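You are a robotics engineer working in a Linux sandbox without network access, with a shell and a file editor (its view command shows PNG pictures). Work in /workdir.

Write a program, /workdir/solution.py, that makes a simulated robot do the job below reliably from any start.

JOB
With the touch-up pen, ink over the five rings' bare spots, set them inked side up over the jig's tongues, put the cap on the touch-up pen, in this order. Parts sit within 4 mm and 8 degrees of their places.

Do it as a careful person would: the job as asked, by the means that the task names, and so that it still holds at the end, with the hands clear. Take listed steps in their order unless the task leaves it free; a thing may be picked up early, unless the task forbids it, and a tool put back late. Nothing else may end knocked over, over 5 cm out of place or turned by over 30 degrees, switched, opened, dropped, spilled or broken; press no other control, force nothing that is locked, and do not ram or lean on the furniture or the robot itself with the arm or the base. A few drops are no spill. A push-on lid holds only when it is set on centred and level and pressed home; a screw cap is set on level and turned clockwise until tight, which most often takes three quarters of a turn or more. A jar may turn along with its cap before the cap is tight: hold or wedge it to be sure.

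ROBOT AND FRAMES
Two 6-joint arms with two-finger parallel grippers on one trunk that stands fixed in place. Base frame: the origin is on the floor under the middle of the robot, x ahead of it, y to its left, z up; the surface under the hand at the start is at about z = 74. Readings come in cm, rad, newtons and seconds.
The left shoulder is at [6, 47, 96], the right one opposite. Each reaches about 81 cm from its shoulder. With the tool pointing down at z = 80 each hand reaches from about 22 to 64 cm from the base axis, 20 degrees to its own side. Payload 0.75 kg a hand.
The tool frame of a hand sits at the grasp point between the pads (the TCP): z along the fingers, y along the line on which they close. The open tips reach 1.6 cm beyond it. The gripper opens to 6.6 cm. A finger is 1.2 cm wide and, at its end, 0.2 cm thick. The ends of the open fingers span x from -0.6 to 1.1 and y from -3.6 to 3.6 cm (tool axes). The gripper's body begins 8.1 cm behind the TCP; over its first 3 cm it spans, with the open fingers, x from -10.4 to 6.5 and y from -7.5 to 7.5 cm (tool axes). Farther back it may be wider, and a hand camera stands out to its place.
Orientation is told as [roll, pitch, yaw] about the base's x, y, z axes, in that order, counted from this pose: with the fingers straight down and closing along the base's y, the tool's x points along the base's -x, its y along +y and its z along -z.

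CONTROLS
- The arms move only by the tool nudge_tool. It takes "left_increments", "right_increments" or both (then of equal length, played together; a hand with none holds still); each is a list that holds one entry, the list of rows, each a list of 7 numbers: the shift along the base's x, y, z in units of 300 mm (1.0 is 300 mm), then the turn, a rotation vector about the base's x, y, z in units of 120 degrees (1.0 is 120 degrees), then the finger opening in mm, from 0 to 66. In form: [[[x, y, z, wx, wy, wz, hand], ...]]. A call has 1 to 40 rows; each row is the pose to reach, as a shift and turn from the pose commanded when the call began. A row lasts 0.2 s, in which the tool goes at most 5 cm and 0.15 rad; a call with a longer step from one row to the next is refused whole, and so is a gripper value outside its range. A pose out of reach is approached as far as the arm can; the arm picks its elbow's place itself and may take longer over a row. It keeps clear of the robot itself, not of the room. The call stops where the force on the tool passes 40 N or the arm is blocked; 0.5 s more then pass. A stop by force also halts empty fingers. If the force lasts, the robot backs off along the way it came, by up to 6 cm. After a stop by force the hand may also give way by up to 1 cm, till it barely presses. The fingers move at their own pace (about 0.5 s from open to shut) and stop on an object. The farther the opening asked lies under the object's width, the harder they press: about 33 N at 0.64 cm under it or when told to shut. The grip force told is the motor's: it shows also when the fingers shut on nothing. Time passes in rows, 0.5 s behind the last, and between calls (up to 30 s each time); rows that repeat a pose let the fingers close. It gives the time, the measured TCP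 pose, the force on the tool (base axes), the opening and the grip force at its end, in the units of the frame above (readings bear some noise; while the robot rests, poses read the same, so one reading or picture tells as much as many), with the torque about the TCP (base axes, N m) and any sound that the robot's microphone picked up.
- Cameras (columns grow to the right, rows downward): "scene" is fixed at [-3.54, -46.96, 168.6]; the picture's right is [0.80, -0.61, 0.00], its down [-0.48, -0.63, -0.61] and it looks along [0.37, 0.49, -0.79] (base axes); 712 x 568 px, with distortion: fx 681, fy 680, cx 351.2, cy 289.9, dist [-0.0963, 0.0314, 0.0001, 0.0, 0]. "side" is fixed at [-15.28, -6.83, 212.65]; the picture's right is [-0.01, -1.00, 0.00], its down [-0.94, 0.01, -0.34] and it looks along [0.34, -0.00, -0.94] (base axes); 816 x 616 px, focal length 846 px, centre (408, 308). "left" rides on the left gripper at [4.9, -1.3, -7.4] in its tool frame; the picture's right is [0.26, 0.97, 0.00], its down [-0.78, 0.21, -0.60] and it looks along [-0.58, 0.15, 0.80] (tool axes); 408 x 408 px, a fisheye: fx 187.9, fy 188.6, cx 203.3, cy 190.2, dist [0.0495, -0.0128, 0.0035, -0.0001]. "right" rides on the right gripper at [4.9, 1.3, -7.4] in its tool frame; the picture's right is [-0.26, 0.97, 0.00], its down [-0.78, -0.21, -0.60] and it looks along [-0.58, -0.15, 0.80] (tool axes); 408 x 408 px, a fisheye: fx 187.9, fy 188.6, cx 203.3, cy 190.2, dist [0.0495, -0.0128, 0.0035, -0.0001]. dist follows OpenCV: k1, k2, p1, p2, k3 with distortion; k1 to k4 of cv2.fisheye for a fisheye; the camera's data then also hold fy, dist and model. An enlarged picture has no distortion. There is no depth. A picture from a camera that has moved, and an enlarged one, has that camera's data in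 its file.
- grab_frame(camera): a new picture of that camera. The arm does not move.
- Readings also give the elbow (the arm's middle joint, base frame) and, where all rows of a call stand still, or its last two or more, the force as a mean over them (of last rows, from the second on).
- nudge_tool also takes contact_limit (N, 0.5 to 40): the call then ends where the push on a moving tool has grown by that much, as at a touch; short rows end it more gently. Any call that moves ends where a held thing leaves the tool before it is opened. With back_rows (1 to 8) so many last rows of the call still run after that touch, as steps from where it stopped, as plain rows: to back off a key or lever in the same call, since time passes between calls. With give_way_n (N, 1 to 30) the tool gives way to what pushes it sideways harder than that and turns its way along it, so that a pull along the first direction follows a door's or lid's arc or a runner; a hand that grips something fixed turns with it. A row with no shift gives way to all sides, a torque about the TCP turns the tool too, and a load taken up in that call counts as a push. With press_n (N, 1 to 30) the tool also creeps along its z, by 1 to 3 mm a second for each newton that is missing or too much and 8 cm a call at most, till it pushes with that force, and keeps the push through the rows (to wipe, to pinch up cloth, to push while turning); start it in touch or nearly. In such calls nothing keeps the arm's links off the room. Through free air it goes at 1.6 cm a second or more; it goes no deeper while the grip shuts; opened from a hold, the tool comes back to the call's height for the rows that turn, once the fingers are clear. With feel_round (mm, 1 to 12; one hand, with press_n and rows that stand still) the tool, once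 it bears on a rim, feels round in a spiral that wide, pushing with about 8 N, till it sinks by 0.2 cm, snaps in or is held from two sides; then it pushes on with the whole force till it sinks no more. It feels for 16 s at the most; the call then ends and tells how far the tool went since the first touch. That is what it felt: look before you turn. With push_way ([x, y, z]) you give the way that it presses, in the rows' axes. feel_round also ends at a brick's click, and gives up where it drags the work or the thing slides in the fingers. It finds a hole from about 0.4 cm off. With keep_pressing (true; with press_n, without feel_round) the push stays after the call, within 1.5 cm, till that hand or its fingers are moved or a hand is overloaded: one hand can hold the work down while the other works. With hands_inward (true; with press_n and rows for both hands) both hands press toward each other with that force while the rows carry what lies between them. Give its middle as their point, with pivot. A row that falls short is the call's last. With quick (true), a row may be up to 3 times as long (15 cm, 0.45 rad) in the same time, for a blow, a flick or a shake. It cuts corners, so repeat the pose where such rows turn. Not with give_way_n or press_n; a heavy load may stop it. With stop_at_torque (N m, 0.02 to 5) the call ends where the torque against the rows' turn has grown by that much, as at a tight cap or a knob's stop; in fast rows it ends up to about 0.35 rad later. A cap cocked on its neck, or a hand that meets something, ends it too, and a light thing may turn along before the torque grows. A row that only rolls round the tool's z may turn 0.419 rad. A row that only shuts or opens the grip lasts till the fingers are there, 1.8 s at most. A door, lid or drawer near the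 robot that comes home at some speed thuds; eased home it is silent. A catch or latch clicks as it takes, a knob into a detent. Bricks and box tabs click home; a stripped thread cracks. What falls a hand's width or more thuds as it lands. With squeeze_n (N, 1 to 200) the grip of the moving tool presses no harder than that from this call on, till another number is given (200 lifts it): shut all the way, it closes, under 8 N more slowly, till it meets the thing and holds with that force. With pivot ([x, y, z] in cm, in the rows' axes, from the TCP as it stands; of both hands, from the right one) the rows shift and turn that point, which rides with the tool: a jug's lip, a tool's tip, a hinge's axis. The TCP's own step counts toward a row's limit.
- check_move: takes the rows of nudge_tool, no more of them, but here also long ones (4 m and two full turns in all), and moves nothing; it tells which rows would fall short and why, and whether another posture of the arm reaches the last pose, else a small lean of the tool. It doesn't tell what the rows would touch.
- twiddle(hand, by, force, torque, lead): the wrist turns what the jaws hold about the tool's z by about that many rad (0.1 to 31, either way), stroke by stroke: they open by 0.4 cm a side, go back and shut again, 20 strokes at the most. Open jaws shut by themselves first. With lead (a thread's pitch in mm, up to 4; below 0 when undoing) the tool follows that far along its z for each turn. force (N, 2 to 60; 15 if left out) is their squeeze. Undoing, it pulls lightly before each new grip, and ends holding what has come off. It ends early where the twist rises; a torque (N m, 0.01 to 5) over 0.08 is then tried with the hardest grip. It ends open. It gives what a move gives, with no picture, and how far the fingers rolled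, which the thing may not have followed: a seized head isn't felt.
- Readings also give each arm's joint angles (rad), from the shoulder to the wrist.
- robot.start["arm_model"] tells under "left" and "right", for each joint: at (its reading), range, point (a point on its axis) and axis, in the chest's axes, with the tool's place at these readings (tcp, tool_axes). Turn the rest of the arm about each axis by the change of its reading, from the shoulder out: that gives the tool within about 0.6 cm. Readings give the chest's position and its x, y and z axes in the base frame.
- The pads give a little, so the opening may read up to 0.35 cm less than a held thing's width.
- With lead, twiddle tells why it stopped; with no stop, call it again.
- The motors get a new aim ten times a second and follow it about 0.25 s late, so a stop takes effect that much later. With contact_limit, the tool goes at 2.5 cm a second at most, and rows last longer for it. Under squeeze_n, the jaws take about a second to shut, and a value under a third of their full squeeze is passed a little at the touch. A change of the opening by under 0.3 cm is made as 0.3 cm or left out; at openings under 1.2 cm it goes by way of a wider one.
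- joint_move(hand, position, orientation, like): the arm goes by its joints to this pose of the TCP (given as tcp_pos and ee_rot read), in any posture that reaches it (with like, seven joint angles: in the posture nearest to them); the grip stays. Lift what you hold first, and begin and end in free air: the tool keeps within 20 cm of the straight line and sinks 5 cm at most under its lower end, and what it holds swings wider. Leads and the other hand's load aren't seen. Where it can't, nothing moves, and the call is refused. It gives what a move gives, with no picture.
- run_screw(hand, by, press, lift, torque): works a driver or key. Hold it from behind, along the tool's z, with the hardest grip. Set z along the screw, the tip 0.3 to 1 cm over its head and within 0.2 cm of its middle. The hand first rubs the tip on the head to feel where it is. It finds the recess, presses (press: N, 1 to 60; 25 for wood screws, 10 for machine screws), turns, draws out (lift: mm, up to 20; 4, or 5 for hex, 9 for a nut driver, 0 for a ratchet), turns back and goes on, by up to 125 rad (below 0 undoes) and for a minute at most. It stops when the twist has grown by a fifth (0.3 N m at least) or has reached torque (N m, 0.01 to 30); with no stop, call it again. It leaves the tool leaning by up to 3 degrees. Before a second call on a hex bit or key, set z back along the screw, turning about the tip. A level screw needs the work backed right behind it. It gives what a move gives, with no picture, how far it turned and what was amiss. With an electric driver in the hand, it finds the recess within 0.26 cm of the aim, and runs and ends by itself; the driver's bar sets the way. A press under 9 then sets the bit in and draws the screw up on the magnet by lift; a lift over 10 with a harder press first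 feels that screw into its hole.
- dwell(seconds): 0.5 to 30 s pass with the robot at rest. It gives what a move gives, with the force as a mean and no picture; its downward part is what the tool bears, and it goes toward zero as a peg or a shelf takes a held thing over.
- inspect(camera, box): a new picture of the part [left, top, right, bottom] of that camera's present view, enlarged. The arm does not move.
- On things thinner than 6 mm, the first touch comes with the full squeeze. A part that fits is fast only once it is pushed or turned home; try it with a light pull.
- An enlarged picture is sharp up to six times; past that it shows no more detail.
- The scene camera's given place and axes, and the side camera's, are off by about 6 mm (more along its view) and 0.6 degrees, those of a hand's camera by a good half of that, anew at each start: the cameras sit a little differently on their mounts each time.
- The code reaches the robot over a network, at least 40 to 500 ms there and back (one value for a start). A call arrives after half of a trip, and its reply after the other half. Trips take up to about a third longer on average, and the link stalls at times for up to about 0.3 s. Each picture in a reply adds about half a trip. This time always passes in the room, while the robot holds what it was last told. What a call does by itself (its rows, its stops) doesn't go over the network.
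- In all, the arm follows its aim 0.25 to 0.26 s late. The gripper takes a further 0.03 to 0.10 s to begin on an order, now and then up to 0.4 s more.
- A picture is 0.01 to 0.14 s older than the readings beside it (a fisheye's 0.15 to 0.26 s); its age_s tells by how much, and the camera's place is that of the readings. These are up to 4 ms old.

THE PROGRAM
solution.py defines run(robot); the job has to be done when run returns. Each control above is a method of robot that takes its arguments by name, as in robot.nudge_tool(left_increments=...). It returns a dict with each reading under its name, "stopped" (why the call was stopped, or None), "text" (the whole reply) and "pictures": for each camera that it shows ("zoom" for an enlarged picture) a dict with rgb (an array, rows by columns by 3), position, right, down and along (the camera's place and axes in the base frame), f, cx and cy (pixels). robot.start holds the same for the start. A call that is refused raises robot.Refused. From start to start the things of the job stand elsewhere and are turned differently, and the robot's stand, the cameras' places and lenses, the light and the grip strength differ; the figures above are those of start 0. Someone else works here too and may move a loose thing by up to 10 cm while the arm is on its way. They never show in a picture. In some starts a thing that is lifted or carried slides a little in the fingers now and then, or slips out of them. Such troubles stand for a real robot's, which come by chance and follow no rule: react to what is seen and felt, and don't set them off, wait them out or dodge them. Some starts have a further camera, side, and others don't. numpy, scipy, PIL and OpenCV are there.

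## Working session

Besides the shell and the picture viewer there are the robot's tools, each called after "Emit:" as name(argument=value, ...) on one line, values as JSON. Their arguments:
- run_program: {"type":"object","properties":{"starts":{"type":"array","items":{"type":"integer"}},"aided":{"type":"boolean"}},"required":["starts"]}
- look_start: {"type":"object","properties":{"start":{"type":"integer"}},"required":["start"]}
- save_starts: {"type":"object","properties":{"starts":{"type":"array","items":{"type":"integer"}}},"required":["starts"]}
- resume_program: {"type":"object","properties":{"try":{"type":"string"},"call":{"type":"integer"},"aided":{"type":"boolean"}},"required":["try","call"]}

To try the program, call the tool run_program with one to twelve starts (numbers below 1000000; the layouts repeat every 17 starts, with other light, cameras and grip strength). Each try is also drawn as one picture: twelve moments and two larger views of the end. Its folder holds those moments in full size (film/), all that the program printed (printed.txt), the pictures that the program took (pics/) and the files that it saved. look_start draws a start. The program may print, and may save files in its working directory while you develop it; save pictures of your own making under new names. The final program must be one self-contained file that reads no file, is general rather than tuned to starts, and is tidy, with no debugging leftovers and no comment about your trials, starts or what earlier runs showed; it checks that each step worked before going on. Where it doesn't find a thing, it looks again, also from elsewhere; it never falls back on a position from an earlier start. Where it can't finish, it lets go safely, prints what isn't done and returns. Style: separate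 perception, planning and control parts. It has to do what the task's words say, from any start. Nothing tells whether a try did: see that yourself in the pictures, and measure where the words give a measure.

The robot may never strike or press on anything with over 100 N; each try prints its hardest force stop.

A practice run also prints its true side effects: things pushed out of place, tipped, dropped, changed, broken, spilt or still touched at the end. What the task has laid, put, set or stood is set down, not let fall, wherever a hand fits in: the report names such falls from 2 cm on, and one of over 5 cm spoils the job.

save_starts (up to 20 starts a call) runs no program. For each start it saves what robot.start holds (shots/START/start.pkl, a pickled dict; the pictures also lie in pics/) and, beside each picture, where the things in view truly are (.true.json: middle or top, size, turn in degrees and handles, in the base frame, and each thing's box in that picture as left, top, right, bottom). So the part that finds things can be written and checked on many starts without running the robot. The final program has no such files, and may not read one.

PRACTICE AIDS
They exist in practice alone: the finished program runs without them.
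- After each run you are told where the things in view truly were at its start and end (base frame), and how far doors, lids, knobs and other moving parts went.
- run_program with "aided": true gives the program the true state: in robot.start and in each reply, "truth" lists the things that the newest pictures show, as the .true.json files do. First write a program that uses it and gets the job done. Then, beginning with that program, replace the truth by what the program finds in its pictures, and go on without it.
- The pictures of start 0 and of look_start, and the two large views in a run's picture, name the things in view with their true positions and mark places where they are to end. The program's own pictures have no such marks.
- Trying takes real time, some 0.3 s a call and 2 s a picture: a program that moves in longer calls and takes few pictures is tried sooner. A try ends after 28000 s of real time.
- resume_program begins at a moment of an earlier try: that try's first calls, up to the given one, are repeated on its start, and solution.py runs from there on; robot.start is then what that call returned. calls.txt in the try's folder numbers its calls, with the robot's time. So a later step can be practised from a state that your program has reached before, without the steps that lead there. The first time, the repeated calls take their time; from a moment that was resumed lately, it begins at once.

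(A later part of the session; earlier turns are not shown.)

```bash
cd /workdir && cat src/c_planning.py
```

```text
from b_perception import *  # DEV


# ======================================================================================
# Planning
# ======================================================================================

@dataclass(eq=False)
class Part:
    """What is known of one ring. It counts as inked when a later look has confirmed the first."""
    pose: np.ndarray
    spot: np.ndarray = None
    tongue: int = None
    lost: bool = False
    staged: bool = False
    clean_looks: int = 0
    seated: bool = False
    troubles: int = 0
    failed_grips: list = field(default_factory=list)

    @property
    def inked(self):
        return self.clean_looks >= 2


@dataclass(eq=False)
class Room:
    """What is known of the things on the table.

    A pen that stands in the holder has a foot, its nib's place in the holder's frame; one that
    lies on the table has a place.
    """
    jig: np.ndarray = None
    holder: np.ndarray = None
    pen_foot: np.ndarray = field(default_factory=Holder.HOLE.copy)
    pen_place: np.ndarray = None
    rings: list = field(default_factory=list)

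    # The table's front edge and left end, in the frame of the jig that is screwed onto it.
    FRONT_EDGE, LEFT_END = -28.6, 50.0

    def seat(self, tongue):
        return self.jig @ pose(Jig.TONGUES[tongue] + Jig.REST * UP)

    def open_table(self, place):
        """Whether a loose thing can lie there, and not just seem to in a picture of what stands behind."""
        x, y, _ = apply(inverse(self.jig), place[:3, 3])
        on_jig = abs(x) < Jig.HALF[0] and abs(y) < Jig.HALF[1]
        return not on_jig and -56 < y < self.LEFT_END and self.FRONT_EDGE < x < (18 if abs(y) > Jig.HALF[1] else 9)

    def boxes(self):
        """Obstacles as (name, frame, low corner, high corner)."""
        base = np.eye(4)
        boxes = [("table", base, (0, -200, 0), (200, 200, TABLE)),
                 ("platform", base, (-30, -66, 0), (17.5, 66, 84))]
        if self.holder is None:
            boxes.append(("unseen", base, (0, -200, 0), (200, 200, TABLE + Pen.LENGTH + 2)))
        else:
            boxes += [("holder", self.holder, *block) for block in Holder.BLOCKS]
            boxes.append(("holder", self.holder, Holder.SOCKET - (1, 1, 0), Holder.SOCKET + (1, 1, 4.2)))
            if self.pen_foot is not None:
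                boxes.append(("pen", self.holder, self.pen_foot - (1.4, 1.4, 0), self.pen_foot + (1.4, 1.4, 14.5)))
        if self.pen_place is not None:
            boxes.append(("pen", self.pen_place, (-0.9, -0.9, 0), (0.9, 0.9, Pen.LENGTH)))
        if self.jig is None:
            return boxes + [("behind", base, (56, -200, 0), (200, 200, 102))]
        row = np.array([1.0, Jig.TONGUES[0, 1] + Jig.SHOULDER[1], Jig.TOP[2]])
        boxes += [("jig", self.jig, (*-Jig.HALF, 0), (*Jig.HALF, Jig.HEIGHT)),
                  ("jig", self.jig, row * (-1, -1, 0), row),
                  ("behind", self.jig @ pose((5.5, 0, 0), rot_y(0.34)), (0, -26, 0), (20, 35, 29)),
                  ("behind", self.jig, (14, -200, 0), (200, 200, 9)),
                  ("behind", self.jig, (-60, self.LEFT_END + 4, 0), (200, 200, 18)),
                  ("drop", self.jig, (-200, -200, -200), (self.FRONT_EDGE, 200, 200))]
        return boxes + [(ring, ring.pose, Ring.CORNERS[0], Ring.CORNERS[-1]) for ring in self.rings]


def body_points():
    """Points on the surfaces of the gripper's rail, slides, core and two camera brackets."""
    points = []
    for low, high in (((-2.4, -7.6, -11.2), (2.4, 7.6, -7.6)), ((-2.4, -6.4, -7.6), (3.2, 6.4, -6.2)),
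                      ((-4.0, -3.8, -20.0), (4.0, 3.8, -8.0)), ((-11.3, -2.5, -15.0), (-4.0, 2.5, -8.4)),
                      ((4.0, -2.8, -10.0), (6.5, 2.8, -7.0))):
        lines = [np.linspace(a, b, int((b - a) / 2.6) + 2) for a, b in zip(low, high)]
        grid = np.stack(np.meshgrid(*lines, indexing="ij"), -1)
        shell = np.ones(grid.shape[:3], bool)
        shell[1:-1, 1:-1, 1:-1] = False
        points.append(grid[shell])
    return np.concatenate(points)


def finger_points(opening):
    slices = np.stack([finger_corners(opening, side).reshape(3, 4, 3) for side in (-1, 1)], 1)
    return np.concatenate([np.linspace(slices[0], slices[1], 6), slices[2:]]).reshape(-1, 3)


def ring_points(grip):
    return apply(grip, [(x, y, 0) for x in (-1.6, 0.15, 1.9) for y in (-2.7, -0.9, 0.9, 2.7)])


def pen_points(grip):
    return apply(grip, [(x, y, z) for x, y in box_corners((-0.5, -0.5), (0.5, 0.5)) for z in range(-1, 15, 2)])


def pen_pose(point, grip, heading, lean=0.0):
    """The tool pose that has the nib's end at a point and the pen leaning so far from upright."""
    axes = tool_axes(heading, Pen.lean(grip) + lean)
    return pose(point - axes @ grip[:3, 3], axes)


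def lying_grip(lean, slide):
    """A grip on a pen that lies on the table, with the fingertips just down on the table."""
    tips = [(x, 0, Fingers.REACH) for x in (Fingers.BACK, Fingers.FRONT)]
    return Pen.in_fingers(lean, slide, apply(inverse(Pen.in_fingers(lean, slide)), tips)[:, 0].max() - Pen.RADIUS)


def ring_grips():
    """Ways to hold a ring, as (cost, the ring's pose in the tool frame, the opening to come in with).

    A ring's ends taper. Fingertips that slant up toward its long bar take it where it is widest,
    since their very edges would squeeze it out.
    """
    grips = []
    for quarter, degrees in itertools.product(range(4), (-12, 0, 15, 28, 38, 47)):
        axes = tool_axes(quarter * np.pi / 2, np.radians(degrees))
        bite = Fingers.TIPS + (np.clip(degrees / 20, -1, 1) * 0.45, 0, 0)
        lowest = min((axes @ (x, 0, Fingers.REACH))[2] for x in (Fingers.BACK, Fingers.FRONT))
        at, cost = (0.165, 0) if quarter % 2 else (0.1, 0.3)
        if quarter % 2 == 0 and (1 - quarter) * degrees < 0:
            at, cost = min(Ring.THICK / 2 / np.tan(np.radians(abs(degrees))), 0.8) - 1.2, 0.8
        position = np.r_[(at, 0) - (axes @ bite)[:2], -lowest]
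        cost += ((degrees - 5) / 32)**2
        grips.append((cost, inverse(pose(position, axes)), 52.0 if quarter % 2 else 66.0))
    return grips


HEADINGS = np.radians(np.arange(-180, 180, 12))


class Planner:
    """Chooses tool poses and ways between them for one arm."""

    BODY = body_points()
    GRIPS = ring_grips()

    def __init__(self, room, model):
        self.room, self.model = room, model

    def strain(self, tool):
        """How awkward a pose is for the arm; infinite if it can't be held safely."""
        q = self.model.solve(tool)
        if q is None:
            return np.inf
        low, high = self.model.chain.limits.T
        if np.any((q < low + 0.04) | (q > high - (0.04, 0.015, 0.04, 0.04, 0.04, 0.04))) or q[2] < 0.42 or q[4] < 0.25 or abs(q[3]) > 1.9:
            return np.inf
        terms = np.array([max(q[1] - high[1] + 0.16, 0) / 0.08, max(0.85 - q[2], q[2] - 2.3, 0) / 0.3,
                          q[3] / 2, max(0.6 - q[4], 0) / 0.25, q[5] / 3])
        return terms @ terms

    def gauge(self, opening, load=None, touching=()):
        """A function that tells each obstacle's spare distance from the arm at given angles.

        Fingers and load may touch what is named in touching. Only the load has to keep from the
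        drop before the table. The robot's own platform counts where the motors read it, since
        the robot keeps clear of it by their readings.
        """
        boxes = [box for box in self.room.boxes() if not (box[0] == "pen" and "pen" in touching)]
        names = [box[0] for box in boxes]
        frames, low, high = (np.array([box[k] for box in boxes], float) for k in (1, 2, 3))
        load = np.zeros((0, 3)) if load is None else load
        fine = np.r_[load, finger_points(opening / 10)]
        hand = np.r_[fine, self.BODY]
        pads = np.tile(np.r_[[0.25] * len(fine), [0.9] * len(self.BODY), [5.0] * 9], (len(boxes), 1))
        pads[[name in touching for name in names], :len(fine)] = -np.inf
        pads[[name == "drop" for name in names], len(load):] = -np.inf
        platform = names.index("platform")

        def spare(q):
            elbow, wrist, tool = self.model.chain.links(q + self.model.values[:6])
            frames[platform] = pose(self.model.values[6:9], rot_z(self.model.values[0]))
            points = np.r_[apply(tool, hand), np.linspace(elbow, wrist, 9)] + self.model.values[6:9]
            local = (points - frames[:, None, :3, 3]) @ frames[:, :3, :3]
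            out = np.maximum(low[:, None] - local, local - high[:, None])
            return (np.linalg.norm(np.maximum(out, 0), axis=2) + np.minimum(out.max(2), 0) - pads).min(1)

        return spare, np.array([name == "behind" for name in names])

    def crowding(self, tool, gauge):
        """Cost of being near things; what stands behind the jig is only roughly known."""
        spare, rough = gauge
        room = spare(self.model.solve(tool))
        if room[~rough].min() < 0:
            return np.inf
        return 0.6 * np.maximum(1.2 - room[~rough], 0).max() + 0.8 * np.maximum(1 - room[rough], 0).max()

    def choose(self, options, opening, load=None, touching=()):
        """Of the options (cost, tool poses that must all be possible), the best and its whole cost."""
        gauge = self.gauge(opening, load, touching)
        rough = [cost + max(self.strain(tool) for tool in tools) for cost, tools in options]
        best, choice = np.inf, None
        for k in np.argsort(rough):
            if rough[k] >= best:
                break
            cost = rough[k] + max(self.crowding(tool, gauge) for tool in options[k][1])
            if cost < best:
                best, choice = cost, options[k][1]
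        return best, choice

    def lifted(self, tool, height):
        """Joint angles for the tool at no less than a height, drawn in if the reach asks for it."""
        inward = unit((self.model.chain.shoulder - tool[:3, 3]) * (1, 1, 0))
        for step in range(8):
            q = self.model.solve(shifted(raised(tool, max(height - tool[2, 3], 0)), step * inward))
            if q is not None and q[2] > 0.4 and abs(q[3]) < 2.0:
                return q
        return None

    def headroom(self, tool, load):
        """How far the tool has to rise for its fingers and load to be over what stands near."""
        room, top = self.room, Jig.TOP[2]
        if room.holder is None or room.pen_foot is not None and distance(tool, room.holder @ pose(room.pen_foot)) < 5:
            top = Pen.LENGTH + 2
        elif distance(tool, room.holder) < 9:
            top = Holder.HIGH
        lowest = apply(tool, finger_points(6.6) if load is None else np.r_[finger_points(6.6), load])[:, 2].min()
        return max(TABLE + top + 1 - lowest, 0)

    def route(self, start, goal, opening, load=None):
        """Joint waypoints to the goal: the lowest way that keeps clear, or else the clearest."""
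        spare, _ = self.gauge(opening, load)
        needed = np.minimum(np.minimum(spare(start), spare(goal)) - 0.3, 2.2)
        tools = [self.model.tool(q) for q in (start, goal)]
        top = max(tool[2, 3] for tool in tools)
        ways = [[goal]]
        for height in top + np.array([0, 3, 6, 10, 15, 20, 26]):
            ends = [self.lifted(tool, height) for tool in tools]
            if height < 115 and all(q is not None for q in ends):
                middle = self.model.tool(np.mean(ends, axis=0))
                inward = unit((self.model.chain.shoulder - middle[:3, 3]) * (1, 1, 0))
                bend = self.lifted(shifted(middle, 8 * inward), height)
                ways += [[*ends, goal]] + ([] if bend is None else [[ends[0], bend, ends[1], goal]])
        best, choice = -np.inf, None
        for way in ways:
            samples = [q for a, b in zip([start] + way, way)
                       for q in np.linspace(a, b, int(np.abs((b - a) * LEVERS).max() / 1.5) + 2)]
            margin = min((spare(q) - needed).min() for q in samples)
            if margin >= 0:
                return way
            if margin > best:
                best, choice = margin, way
        return choice if best > -1.5 else None

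    def overlook(self, target, heading, tilt, back, height):
        """The possible tool pose nearest to one whose camera stands so far back and above a target."""
        axes = tool_axes(heading, tilt)
        eye = target + rot_z(heading) @ (-back, 0, height)
        inward = unit((self.model.chain.shoulder - eye) * (1, 1, 0))
        options = [(0.3 * abs(step) + 0.3 * rise, [pose(eye + step * inward + rise * UP - axes @ self.model.mount[:3, 3], axes)])
                   for step in np.arange(-4, 22, 2) for rise in (0, 3, 6, 10)]
        _, tools = self.choose(options, 66.0)
        return tools and tools[0]

    def viewpoint(self, target, away, opening, load=None, slant=0.0):
        """Cost and tool pose for looking at a point from about that far and that slant from above."""
        ahead = -0.1 if load is None else 0.2
        options = []
        for yaw, tilt, far in itertools.product(HEADINGS, np.radians([0, 15, 30, 45]), away * np.array([1, 1.3, 1.7])):
            axes = tool_axes(yaw, tilt)
            local = self.model.mount[:3, 3] + far * np.array([np.sin(ahead), 0, np.cos(ahead)])
            cost = ((tilt - ahead - slant) / 0.5)**2 + 2 * (far / away - 1)
            options.append((cost, [pose(target - axes @ local, axes)]))
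        cost, tools = self.choose(options, opening, load)
        return cost, tools and tools[0]

    def nib_on(self, ring, grip):
        """Cost and tool pose that stand the pen, held with this grip, on a ring's place."""
        options = []
        for yaw, lean in itertools.product(HEADINGS, np.radians([0, 4])):
            tool = pen_pose(ring[:3, 3] + Ring.THICK * UP, grip, yaw, lean)
            options.append(((lean / 0.06)**2, [tool, raised(tool, 3.0), shifted(tool, rot_z(yaw) @ (2.5, 0, 2))]))
        cost, tools = self.choose(options, 12.0, pen_points(grip), ("table", *self.room.rings))
        return cost, tools and tools[0]

    def pen_heading(self, grip, feet, liked=None):
        """Cost and heading, from the holder's, with which the pen can go in and out at these feet."""
        options, holder = [], self.room.holder
        for yaw in HEADINGS if liked is None else liked + HEADINGS:
            tools = [pen_pose(apply(holder, foot), grip, yaw_of(holder) + yaw) for foot in feet]
            cost = 0 if liked is None else (wrap(yaw - liked) / 0.2)**2
            options.append((cost, tools + [raised(tool, 8.5) for tool in tools] + [tools[0] @ pose((0, 0, -8))]))
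        cost, tools = self.choose(options, 44.0, None, ("pen",))
        return cost, tools and wrap(np.arctan2(-tools[0][0, 1], tools[0][1, 1]) - yaw_of(holder))

    def pen_at(self, place, grip, held=False):
        """Cost of having a lying pen at a place with this grip; a held one has to fit there, too."""
        tool = place @ inverse(grip)
        return self.choose([(0, [tool, raised(tool, 3.0)])], 30.0, pen_points(grip) if held else None, ("table", "pen"))[0]

    def ring_at(self, place, grip, opening, touching, leans=(0,)):
        """Cost and tool pose that have a ring, held with this grip, at a place."""
        options = []
        axis = unit(np.cross(UP, self.model.chain.shoulder - place[:3, 3]))
        for lean in np.radians(leans):
            tool = nudged(place, np.r_[0, 0, 0, lean * axis]) @ inverse(grip)
            options.append(((lean / 0.08)**2, [tool, raised(tool, 3.0)]))
        cost, tools = self.choose(options, opening, None, touching)
        return cost, tools and tools[0]

    def ring_costs(self, place, touching, leans=(0,)):
        """The cost of each grip on a ring at a place."""
        return np.array([cost / 2 + self.ring_at(place, grip, opening, touching, leans)[0]
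                         for cost, grip, opening in self.GRIPS])


def stroke_over(points, outward):
    """The two ends of a pen stroke along a bare patch; it runs outward, where the nib lightens."""
    middle = points.mean(0)
    along = np.r_[np.linalg.eigh(np.cov(points[:, :2].T))[1][:, 1], 0]
    along *= np.sign(along @ outward) or 1
    reach = (points - middle) @ along
    return middle + along * min(reach.min() + 0.12, 0), middle + along * max(reach.max() - 0.06, 0.04)


def free_places(room, ring):
    """Level poses on the open table before the jig, with a cost for being near other things."""
    places = []
    for x, y in itertools.product(np.linspace(-8.5, room.FRONT_EDGE + 4.4, 6), range(-45, 46, 3)):
        place = room.jig @ pose((x, y, 0))
        gap = min([distance(place, other.pose) for other in room.rings if other is not ring and not other.seated]
                  + [distance(place, room.holder) - 4.5])
        if place[0, 3] > 25 and abs(place[1, 3]) < 33 and gap > 6.8:
            cost = 0.3 * max(10 - gap, 0) + 0.25 * max(30 - place[0, 3], 0)
            places += [(cost, place @ pose(axes=rot_z(k * np.pi / 4))) for k in range(8)]
    return places


def pen_places(room, near, slope=0.0):
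    """Poses for laying the pen down, nearest first."""
    places = [Pen.lying(x - 7 * np.cos(yaw), y - 7 * np.sin(yaw), yaw, slope)
              for x in room.jig[0, 3] + np.arange(-20, 4, 4) for y in range(-42, 10, 4) for yaw in np.radians(np.arange(0, 360, 30))]
    return sorted(places, key=lambda place: distance(place, near))


def plan_rescue(room, planner):
    """How to take up the lying pen: a grip, and a better place to lay it in, or None if it can go home."""
    def best(grips, place, held, count=1):
        costs = [(cost + planner.pen_at(place, grip, held), cost, grip) for cost, grip in grips]
        return sorted(costs, key=lambda entry: entry[0])[:count]

    homing, others = [], []
    for degrees, slide in itertools.product((56, 63, 70), (8.4, 7.5, 9.3)):
        grip = lying_grip(np.radians(degrees), slide)
        homing.append((planner.pen_heading(grip, [Holder.HOLE + UP])[0] + (degrees - 56) / 7 + abs(slide - 8.4), grip))
    for flip, degrees, slide in itertools.product((0, np.pi), (56, 66, 78, 90, 105, 120, 135), (5.5, 7, 8.4, 10, 11.5)):
        others.append((abs(degrees - 95) / 30 + abs(slide - 7.5) / 3, pose(axes=rot_z(flip)) @ lying_grip(np.radians(degrees), slide)))
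    (cost, _, grip), = best(homing, room.pen_place, False)
    plans = [(cost, grip, None)]
    carrying = [(cost, grip) for cost, _, grip in best(others, room.pen_place, False, 4) if cost < np.inf]
    for place in pen_places(room, room.pen_place) if carrying and cost > 2 * DETOUR else ():
        (onward, _, _), = best(homing[:4:3], place, True)
        if onward < DETOUR + min(cost for cost, _ in homing):
            (cost, _, grip), = best(carrying, place, True)
            plans += [(cost + onward + 2 * DETOUR, grip, place)] * int(cost < np.inf)
        if len(plans) > 20:
            break
    cost, grip, place = min(plans, key=lambda plan: plan[0])
    return (grip, place) if cost < np.inf else None


def plan_carry(room, planners, ring, pen_planner=None):
    """The next carry of a ring, as (planner, grip number, place or None for its tongue).

    Without pen_planner the ring goes straight to its tongue if one grip suits both places; else
    it goes to a place from which it can. With pen_planner that place is one that the pen reaches.
    """
    shunned = 2.0 * np.bincount(ring.failed_grips, minlength=len(Planner.GRIPS)) if ring.failed_grips else 0
    here = [p.ring_costs(ring.pose, ("table", ring)) + shunned for p in planners]
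    seat = [p.ring_costs(room.seat(ring.tongue), ("jig",), SEAT_LEANS) for p in planners]
    plans = []
    if pen_planner is None:
        plans = [(a[k] + b[k], p, k, None) for p, a, b in zip(planners, here, seat) for k in range(len(a))]

    def cheapest(costs, place):
        """Rough best (cost, planner, grip number) for handling the ring at a place as well."""
        return min(((c[k] + p.strain(place @ inverse(p.GRIPS[k][1])), p, k) for p, c in zip(planners, costs)
                    for k in np.argsort(c)[:5] if c[k] < np.inf), key=lambda e: e[0], default=(np.inf, None, None))

    if min((plan[0] for plan in plans), default=np.inf) > DETOUR:
        rough = []
        for crowded, place in free_places(room, ring):
            first, second = cheapest(here, place), cheapest(seat, place)
            onward = second[0]
            if pen_planner:
                stretch = np.linalg.norm((place[:3, 3] - pen_planner.model.chain.shoulder)[:2])
                onward = min(onward, DETOUR + 4) / 2 + max(stretch - 56, 0) / 2
            rough.append((crowded + first[0] + onward + distance(place, ring.pose) / 60, first, second, place))
        rough = sorted((entry for entry in rough if entry[0] < np.inf), key=lambda entry: entry[0])
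        for cost, (_, planner, k), (_, next_planner, next_k), place in rough:
            cost += planner.ring_at(place, *planner.GRIPS[k][1:], ("table", ring))[0]
            if pen_planner:
                cost += 3 * pen_planner.nib_on(place, PEN_GRIP)[0]
            else:
                cost += next_planner.ring_at(place, *planner.GRIPS[next_k][1:], ("table", ring))[0]
            if cost < np.inf:
                plans.append((cost + DETOUR, planner, k, place))
            if sum(plan[3] is not None for plan in plans) >= 12:
                break
    best = min(plans, key=lambda plan: plan[0], default=(np.inf,))
    return best[1:] if best[0] < np.inf else None


SEAT_LEANS = (0, 3, 6, 9, 12)
DETOUR = 4.0
PEN_GRIP = Pen.in_fingers(np.radians(30), 8.4)
```

```bash
cd /workdir && sed -n 1,420p src/b_perception.py
```

```text
from a_geometry import *  # DEV


# ======================================================================================
# Perception
# ======================================================================================

def given_camera(picture):
    """The camera's pose as the robot reads it."""
    axes = np.array([picture[name] for name in ("right", "down", "along")], float).T
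    return pose(picture["position"], Rotation.from_matrix(axes).as_matrix())


def finger_corners(opening, side, margin=0.0):
    """Corners of a hull round one finger, in the tool frame."""
    slices = ((1.6 + margin, -0.3, 0.8, 0.2), (-3.3, -1.1, 3.0, 2.4), (-6.5, -1.3, 3.2, 2.6))
    return np.array([(x, side * (opening / 2 + y), z) for z, low, high, thick in slices
                     for x in (low - margin, high + margin) for y in (-margin, thick + margin)])


class View:
    """A hand camera's picture, whole or enlarged, and the pose it was taken from."""

    def __init__(self, picture, q, tool, mount, opening):
        self.rgb = picture["rgb"].astype(np.float32)
        self.grey = self.rgb.mean(2)
        self.focal = np.array([picture["f"], picture.get("fy", picture["f"])])
        self.centre = np.array([picture["cx"], picture["cy"]])
        self.fisheye = np.array(picture["dist"]) if picture.get("model") == "fisheye" else None
        self.q, self.tool, self.mount, self.opening = q, tool, mount, opening
        self.camera = tool @ mount
        self.clear = self.inside_lens()
        for side in (-1, 1):
            tip, middle, root = apply(tool, finger_corners(opening, side, 0.12)).reshape(3, 4, 3)
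            slices = np.r_[np.linspace(tip, middle, 5), [root]]
            for pair in zip(slices, slices[1:]):
                self.clear[self.cover(np.concatenate(pair))] = 0

    @property
    def eye(self):
        return self.camera[:3, 3]

    def seen_from(self, tool, mount=None):
        """The same picture with another idea of where it was taken."""
        view = copy.copy(self)
        view.tool, view.mount = tool, self.mount if mount is None else mount
        view.camera = tool @ view.mount
        return view

    def without(self, corners):
        """The same picture with the hull of some points left out."""
        view = copy.copy(self)
        view.clear = self.clear * ~self.cover(corners)
        return view

    def project(self, points):
        local = (np.asarray(points, float) - self.eye) @ self.camera[:3, :3]
        if self.fisheye is None:
            return local[..., :2] / np.maximum(local[..., 2:], 0.1) * self.focal + self.centre
        off = np.linalg.norm(local[..., :2], axis=-1)
        angle = np.minimum(np.arctan2(off, local[..., 2]), 1.7)
        radius = angle * np.polyval(np.r_[self.fisheye[::-1], 1], angle**2)
        return local[..., :2] * (radius / (off + 1e-9))[..., None] * self.focal + self.centre

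    def rays(self, pixels):
        xy = (np.asarray(pixels, float) - self.centre) / self.focal
        depth = np.ones(xy.shape[:-1] + (1,))
        if self.fisheye is not None:
            angle = radius = np.linalg.norm(xy, axis=-1, keepdims=True) + 1e-9
            for _ in range(6):
                angle = radius / np.polyval(np.r_[self.fisheye[::-1], 1], angle**2)
            xy, depth = xy * np.sin(angle) / radius, np.cos(angle)
        return unit(np.concatenate([xy, depth], -1)) @ self.camera[:3, :3].T

    def on_level(self, pixels, height):
        rays = self.rays(pixels)
        return self.eye + rays * (height - self.eye[2]) / np.minimum(rays[..., 2:], -1e-3)

    def cover(self, corners):
        """Which pixels the hull of some points covers."""
        mix = np.linspace(0, 1, 5)[:, None, None, None]
        pixels = self.project(mix * corners[:, None] + (1 - mix) * corners).reshape(-1, 2)
        hull = cv2.convexHull(np.clip(pixels, -4000, 4000).astype(np.int32))
        return cv2.fillConvexPoly(np.zeros(self.grey.shape, np.uint8), hull, 1) > 0

    def inside_lens(self):
        """1 where the picture shows neither the lens's rim nor the gripper's body."""
        mask = np.pad(np.ones(np.array(self.grey.shape) - 6, np.uint8), 3)
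        if self.fisheye is not None:
            v, u = np.indices(mask.shape)
            across, down = (u - self.centre[0]) / self.focal[0], (v - self.centre[1]) / self.focal[1]
            mask[(np.hypot(across, down) > 1.08) | (down > 0.7)] = 0
        return mask

    def sample(self, image, pixels, order=1):
        return map_coordinates(image, [pixels[..., 1] - 0.5, pixels[..., 0] - 0.5],
                               order=order, mode="nearest")

    def shows(self, points):
        return self.sample(self.clear, self.project(points), 0) > 0

    def warp(self, image, points):
        """The image at a grid of points in the room."""
        pixels = np.clip(self.project(points) - 0.5, -9999, 9999).astype(np.float32)
        return cv2.remap(image, pixels[..., 0], pixels[..., 1], cv2.INTER_LINEAR)


@dataclass
class Edges:
    """Points on a thing's visible edges, the edges' directions and their brighter sides."""
    points: np.ndarray
    along: np.ndarray
    bright: np.ndarray

    @staticmethod
    def line(a, b, count, bright, trim=0.15):
        a, b = np.array(a, float), np.array(b, float)
        along = unit(b - a)
        points = np.linspace(a + trim * along, b - trim * along, count)
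        return Edges(points, np.tile(along, (count, 1)), np.tile(np.array(bright, float), (count, 1)))

    @staticmethod
    def join(parts):
        return Edges(*(np.concatenate([getattr(p, name) for p in parts])
                       for name in ("points", "along", "bright")))

    def where(self, keep):
        return Edges(self.points[keep], self.along[keep], self.bright[keep])


@dataclass
class Fit:
    """A fitted pose, the share and number of its edges found in place, and how well they fit."""
    pose: np.ndarray
    score: float = 0.0
    count: int = 0
    misfit: float = np.inf
    covariance: np.ndarray = None


def behind_box(points, eye, low, high):
    """Which points a box hides from the eye."""
    sight = eye - points + 1e-9
    a, b = (np.array(low) - points) / sight, (np.array(high) - points) / sight
    enter, leave = np.minimum(a, b).max(1), np.maximum(a, b).min(1)
    return (enter < leave) & (leave > 0.004) & (enter < 1)


def find_edges(view, image, edges, place, width):
    """Search across each edge in view for the step in brightness that belongs to it."""
    edges = edges.where(view.shows(apply(place, edges.points)))
    pixels = view.project(apply(place, edges.points))
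    along = unit(view.project(apply(place, edges.points + 0.02 * edges.along)) - pixels)
    normal = np.stack([-along[:, 1], along[:, 0]], 1)
    toward = view.project(apply(place, edges.points + 0.02 * edges.bright)) - pixels
    sign = np.sign((toward * normal).sum(1))[:, None]
    steps = np.arange(-width - 2, width + 2.01, 0.5)
    line = pixels[:, None] + steps[:, None] * normal[:, None]
    profile = sum(view.sample(image, line + k * along[:, None]) for k in (-1.5, 0, 1.5)) / 3
    slope = 2 * gaussian_filter1d(profile, 1.6, axis=1, order=1, mode="nearest")
    slope = np.where(sign == 0, np.abs(slope), slope * sign) * view.sample(view.clear, line, 0)
    best = 3 + (slope * np.exp(-0.35 * (steps / width) ** 2))[:, 3:-3].argmax(1)
    index = np.arange(len(best))
    for _ in range(2):
        around = np.stack([slope[index, best + k] for k in (-1, 0, 1)], 1)
        best = np.clip(best + around.argmax(1) - 1, 1, len(steps) - 2)
    a, b, c = (slope[index, best + k] for k in (-1, 0, 1))
    offset = steps[best] + 0.5 * np.clip(0.5 * (a - c) / np.minimum(a - 2 * b + c, -1e-6), -1, 1)
    return edges.points, pixels + offset[:, None] * normal, normal, b


def search_widths(view, place, slack, grain=0.0):
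    """Narrowing search widths in pixels for a thing that may be slack from its place, down to grain."""
    scale = view.focal[0] / np.linalg.norm(view.eye - place[:3, 3])
    finest = max(2, grain * scale)
    return [width for width in (32, 20, 12, 7, 4) if 1.3 * finest < width < 1.3 * slack * scale] + [1.25 * finest, finest]


def align(views, outline, place, spread, widths, channel=lambda view: view.grey, weakest=2.5):
    """Move a thing's pose till its outline lies on the edges in the views.

    outline(eye, width) gives the edges as seen from a point of the thing's frame; spread
    says how far the pose may be off, per axis of nudged(); widths are search widths in pixels.
    """
    guess, spread = place, np.maximum(spread, 1e-6)
    for width in widths:
        found, expected = [], 0
        for view in views:
            edges = outline(apply(inverse(place), view.eye), width)
            points, pixels, normal, strength = find_edges(view, channel(view), edges, place, width)
            keep = strength > weakest
            found.append((view, points[keep], pixels[keep], normal[keep]))
            expected += len(points)
        if sum(len(f[1]) for f in found) < 12:
            return Fit(guess)

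        def misses(p):
            return np.concatenate([((view.project(apply(p, points)) - pixels) * normal).sum(1)
                                   for view, points, pixels, normal in found])

        scale = max(0.5, 0.2 * width)
        for _ in range(6):
            miss = misses(place)
            slopes = np.stack([misses(nudged(place, 1e-4 * e)) - miss for e in np.eye(6)], 1) / 1e-4
            weighted = slopes.T / (scale**2 + miss**2) / 4
            information = weighted @ slopes + np.diag(spread**-2.0)
            pull = weighted @ miss + difference(place, guess) / spread**2
            place = nudged(place, -np.linalg.solve(information, pull))
    miss = np.minimum(np.abs(misses(place)), width)
    good = int((miss < 0.5 * width).sum())
    misfit = (miss.sum() + width * (expected - len(miss))) / expected
    return Fit(place, good / expected, good, misfit, np.linalg.inv(information))


def search(view, image, shape, height, yaws, step, share=0.97):
    """Level poses at which a flat dark shape matches the picture, with their match, best first.

    shape(x, y) tells which points are dark and which are to be compared at all.
    """
    reach = 1.4 * (view.eye[2] - height)
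    low = np.maximum(view.eye[:2] - reach, WORK_AREA[0])
    high = np.minimum(view.eye[:2] + reach, WORK_AREA[1])
    if (high - low).min() < 8:
        return []
    x, y = np.meshgrid(np.arange(low[0], high[0], step), np.arange(low[1], high[1], step))
    grid = np.stack([x, y, np.full_like(x, height)], -1)
    valid = view.warp(view.clear.astype(np.float32), grid) > 0.99
    if valid.sum() < 200:
        return []
    blur = 0.4 * step * view.focal[0] / (view.eye[2] - height)
    flat = view.warp(cv2.GaussianBlur(image, (0, 0), blur), grid)
    dark = (1 - flat / np.percentile(flat[valid], 75)) * valid
    u, v = np.meshgrid(*[np.arange(-96, 97) * step] * 2)
    matches = []
    for yaw in yaws:
        inside, compared = shape(np.cos(yaw) * u + np.sin(yaw) * v, np.cos(yaw) * v - np.sin(yaw) * u)
        box = np.ix_(compared.any(1), compared.any(0))

        def total(picture, mask):
            return cv2.filter2D(picture.astype(np.float32), -1, mask[box].astype(np.float32),
                                borderType=cv2.BORDER_CONSTANT)

        count, ones = np.maximum(total(valid, compared), 1), total(valid, inside)
        mean = total(dark, compared) / count
        variance = np.maximum(total(dark**2, compared) - count * mean**2, 0) + count * 0.06**2
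        scale = np.sqrt(np.maximum(ones - ones**2 / count, 1) * variance)
        matches.append((total(dark, inside) - ones * mean) / scale * (count > share * compared.sum()))
    best, which = np.max(matches, 0), np.argmax(matches, 0)
    peaks = (best >= cv2.dilate(best, np.ones((21, 21)))) & (best > 0.45)
    found = [(m, flat_pose(*p[:2], yaws[k])) for m, p, k in zip(best[peaks], grid[peaks], which[peaks])]
    return sorted(found, key=lambda entry: -entry[0])


class Jig:
    """The drying jig. Its frame lies on the table: y along the plate, the label toward -x."""

    HALF = np.array([3.787, 20.525])
    HEIGHT, BEVEL = 0.695, 0.26
    LABEL = (-3.571, -2.249, 9.508)
    TONGUES = np.array([(0.145, 7.6 * k, 0.0) for k in (2, 1, 0, -1, -2)])
    TOP = np.array([0.511, 1.556, 3.016])
    SHOULDER = np.array([0.754, 1.801, 2.646])
    REST = 1.78

    @classmethod
    def outline(cls, eye, width):
        parts = []
        near, far, half = cls.LABEL
        for side in (-1, 1):
            for axis, count in ((0, 50), (1, 12)):
                angle = np.arctan2(cls.HALF[axis] - eye[axis] * side, eye[2])
                middle = cls.BEVEL if angle < 0 else cls.HEIGHT - cls.BEVEL
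                ends = np.full((2, 3), middle + cls.BEVEL * np.sin(angle))
                ends[:, axis] = side * (cls.HALF[axis] - cls.BEVEL * (1 - np.cos(angle)))
                ends[:, 1 - axis] = -cls.HALF[1 - axis], cls.HALF[1 - axis]
                parts.append(Edges.line(*ends, count, side * np.eye(3)[axis], 0.4))
            y, x = side * half, far if side > 0 else near
            parts.append(Edges.line((near, y, cls.HEIGHT), (far, y, cls.HEIGHT), 5, (0, -side, 0)))
            parts.append(Edges.line((x, -half, cls.HEIGHT), (x, half, cls.HEIGHT), 24, (-side, 0, 0)))
            for foot in cls.TONGUES if width < 5 else ():
                a, b = foot + cls.TOP * (side, side, 1), foot + cls.TOP * (side, -side, 1)
                parts.append(Edges.line(a, b, 7, (-side, 0, 0)))
                parts.append(Edges.line(a, foot + cls.TOP * (-side, side, 1), 4, (0, -side, 0)))
        edges = Edges.join(parts)
        hidden = np.zeros(len(edges.points), bool)
        for foot in cls.TONGUES:
            for size in (cls.TOP - 0.03, cls.SHOULDER - 0.08):
                hidden |= behind_box(edges.points, eye, foot - size * (1, 1, 0), foot + size)
        return edges.where(~hidden)

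    @classmethod
    def shape(cls, x, y):
        near, far, half = cls.LABEL
        label = (x > near) & (x < far) & (np.abs(y) < half)
        plate, surround = ((np.abs(x) < cls.HALF[0] + rim) & (np.abs(y) < cls.HALF[1] + rim) for rim in (0, 2))
        return plate & ~label, surround

    @classmethod
    def fit(cls, view, place, spread, widths):
        return align([view], cls.outline, place, spread, widths, lambda v: v.rgb[..., 0])

    @classmethod
    def detect(cls, view, guesses=()):
        """The best fit from the guesses and the likely places, for a camera that may be degrees off."""
        yaws = np.radians(np.arange(-30, 31, 3))
        found = search(view, view.rgb[..., 0], cls.shape, TABLE + cls.HEIGHT, yaws, 0.4, 0.8)
        fits = [cls.fit(view, place @ pose((0, slide, 0)), np.r_[[3] * 3, [0.1] * 3], (16, 10, 6, 4, 2.5, 2))
                for place in [*guesses, *(place for _, place in found[:2])] for slide in (0, -3.5, 3.5)]
        return max([Fit(None)] + [fit for fit in fits if fit.count > 100], key=lambda fit: fit.score)


class Fingers:
    """The open fingertips, in the tool frame."""

    BACK, FRONT, REACH = -0.23, 0.75, 1.6
    TIPS = np.array([(BACK + FRONT) / 2, 0, REACH])
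    PADS = TIPS - 0.7 * UP

    @classmethod
    def locate(cls, view):
        """The tool's pose as the picture shows it."""
        def outline(eye, width):
            parts = []
            for side in (-1, 1):
                y = side * view.opening / 2
                back, front = np.array([cls.BACK, y, cls.REACH]), np.array([cls.FRONT, y, cls.REACH])
                outer = front + (0, side * 0.2, 0)
                parts += [Edges.line(back, front, 10, UP, 0.12),
                          Edges.line(back, back + (-0.19, 0, -1.0), 8, (-1, 0, 0)),
                          Edges.line(outer, outer + (0.18, side * 0.47, -1.0), 8, (1, 0, 0))]
            return Edges.join(parts)

        view = copy.copy(view)
        view.clear = view.inside_lens()
        return align([view], outline, view.tool, np.r_[[0.5] * 3, [0.004] * 3], (30, 16, 8, 4, 2, 2))


def rounded_rim(points, outward, rounding, eye, height):
    """Silhouette of an upright wall whose upper and lower edges are rounded so far across and up."""
    sight = eye - points - (0, 0, height / 2)
    across, up = rounding
    angle = np.arctan2(-up * (sight * outward).sum(1), across * sight[:, 2])[:, None]
    middle = np.where(angle < 0, up, height - up)
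    return points - outward * across * (1 - np.cos(angle)) + UP * (middle + up * np.sin(angle))


class Ring:
    """A ring. Its frame lies under the middle of its hole, x toward the bowed bar."""

    THICK, OUTER_ROUND, INNER_ROUND = 0.505, (0.25, 0.22), (0.5, 0.16)
    HOLE = np.array([0.822, 1.89])
    HALF_OUTLINE = np.array([
        (-1.602, 0), (-1.594, 0.801), (-1.577, 1.602), (-1.549, 2.208), (-1.428, 2.498),
        (-1.206, 2.657), (-0.9, 2.697), (-0.2, 2.635), (0.502, 2.573), (1.063, 2.502),
        (1.441, 2.328), (1.717, 1.98), (1.844, 1.408), (1.905, 0.701), (1.931, 0)])
    SPOTS = np.array([(1.35, -0.5), (-0.1, 2.25), (-1.2, -0.9), (0.1, -2.25), (-1.2, 0.7)])
    CORNERS = box_corners((-1.6, -2.7, 0), (1.9, 2.7, THICK))

    @classmethod
    def outline(cls, eye, width):
        loop = np.r_[cls.HALF_OUTLINE, cls.HALF_OUTLINE[-2::-1] * (1, -1)]
        hole = cls.HOLE * np.array([(-1, -1), (1, -1), (1, 1), (-1, 1), (-1, -1)])
        parts = []
        for corners, rounding, trim in ((loop, cls.OUTER_ROUND, 0.1), (hole, cls.INNER_ROUND, 0.3)):
            corners = np.c_[corners, np.zeros(len(corners))]
            edges = Edges.join([Edges.line(a, b, int(np.linalg.norm(b - a) / 0.25) + 1,
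                                           np.cross(UP, unit(b - a)), trim)
                                for a, b in zip(corners, corners[1:])])
            edges.points = rounded_rim(edges.points, edges.bright, rounding, eye, cls.THICK)
            parts.append(edges)
        return Edges.join(parts)

    @classmethod
    def shape(cls, x, y):
        outer, surround = ((np.abs(x) / (1.8 + rim))**4 + (np.abs(y) / (2.75 + rim))**4 < 1 for rim in (0, 0.8))
        return outer & ((np.abs(x) > 0.75) | (np.abs(y) > 1.8)), surround

    @classmethod
    def fit(cls, view, place, slack=0.5, tilt=0.01):
        """Fit a ring about slack from the given pose, and tilted from it by about tilt."""
        spread = np.r_[slack, slack, 0.2, tilt, tilt, slack / 4]
        return align([view], cls.outline, place, spread, search_widths(view, place, slack, 0.1), lambda v: v.rgb[..., 2])

    @classmethod
    def track(cls, view, place, slack, tilt=0.01):
        """The best of the fits with narrow and wide searches."""
        return max((cls.fit(view, place, s, tilt) for s in (slack / 2, slack, 2 * slack)), key=lambda fit: fit.score)

    @classmethod
    def track_held(cls, view, grip):
        """The best fit of a ring that may have slid and swung in the fingers; a change has to fit clearly better."""
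        kept = best = cls.fit(view, view.tool @ grip, 0.1, 0.02)
        for degrees in (0, -8, 8, -16, 16, -24, 24, -34, 34, -45, 45):
            if best.score > 0.93:
                break
            swung = view.tool @ nudged(grip, np.r_[0, 0, 0, 0, np.radians(degrees), 0])
            fit = cls.fit(view, cls.fit(view, swung, 0.6, 0.05).pose, 0.2, 0.05)
            best = fit if fit.score > max(best.score, kept.score + 0.08) else best
        return best

    @classmethod
    def detect(cls, view, height=TABLE):
        """Fits of all rings in the picture, each turned the way that suits its bowed bar."""
        fits = []
        yaws = np.radians(np.arange(0, 180, 12))
        for _, place in search(view, view.grey, cls.shape, height + cls.THICK / 2, yaws, 0.2)[:8]:
            ways = [raised(place, height - TABLE) @ pose(axes=rot_z(a)) @ pose((-0.15, 0, 0)) for a in (0, np.pi)]
            fits.append(min((cls.fit(view, way, 0.35) for way in ways), key=lambda fit: fit.misfit))
        return [fit for fit in fits if fit.score > 0.7]

    @classmethod
    def bare_metal(cls, view, place, brightness=0.4):
        """Points of the ring's top that show as a bright island, in its frame, and the area each stands for.

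        The table beside the ring and the sheen along its bars are long, and so are left out.
        """
        step = 0.025
        x, y = np.meshgrid(np.arange(-2.6, 2.9, step), np.arange(-3.6, 3.6, step))
        local = np.stack([x, y, np.full_like(x, cls.THICK)], -1)
        loop = np.r_[cls.HALF_OUTLINE, cls.HALF_OUTLINE[-2::-1] * (1, -1)]
```

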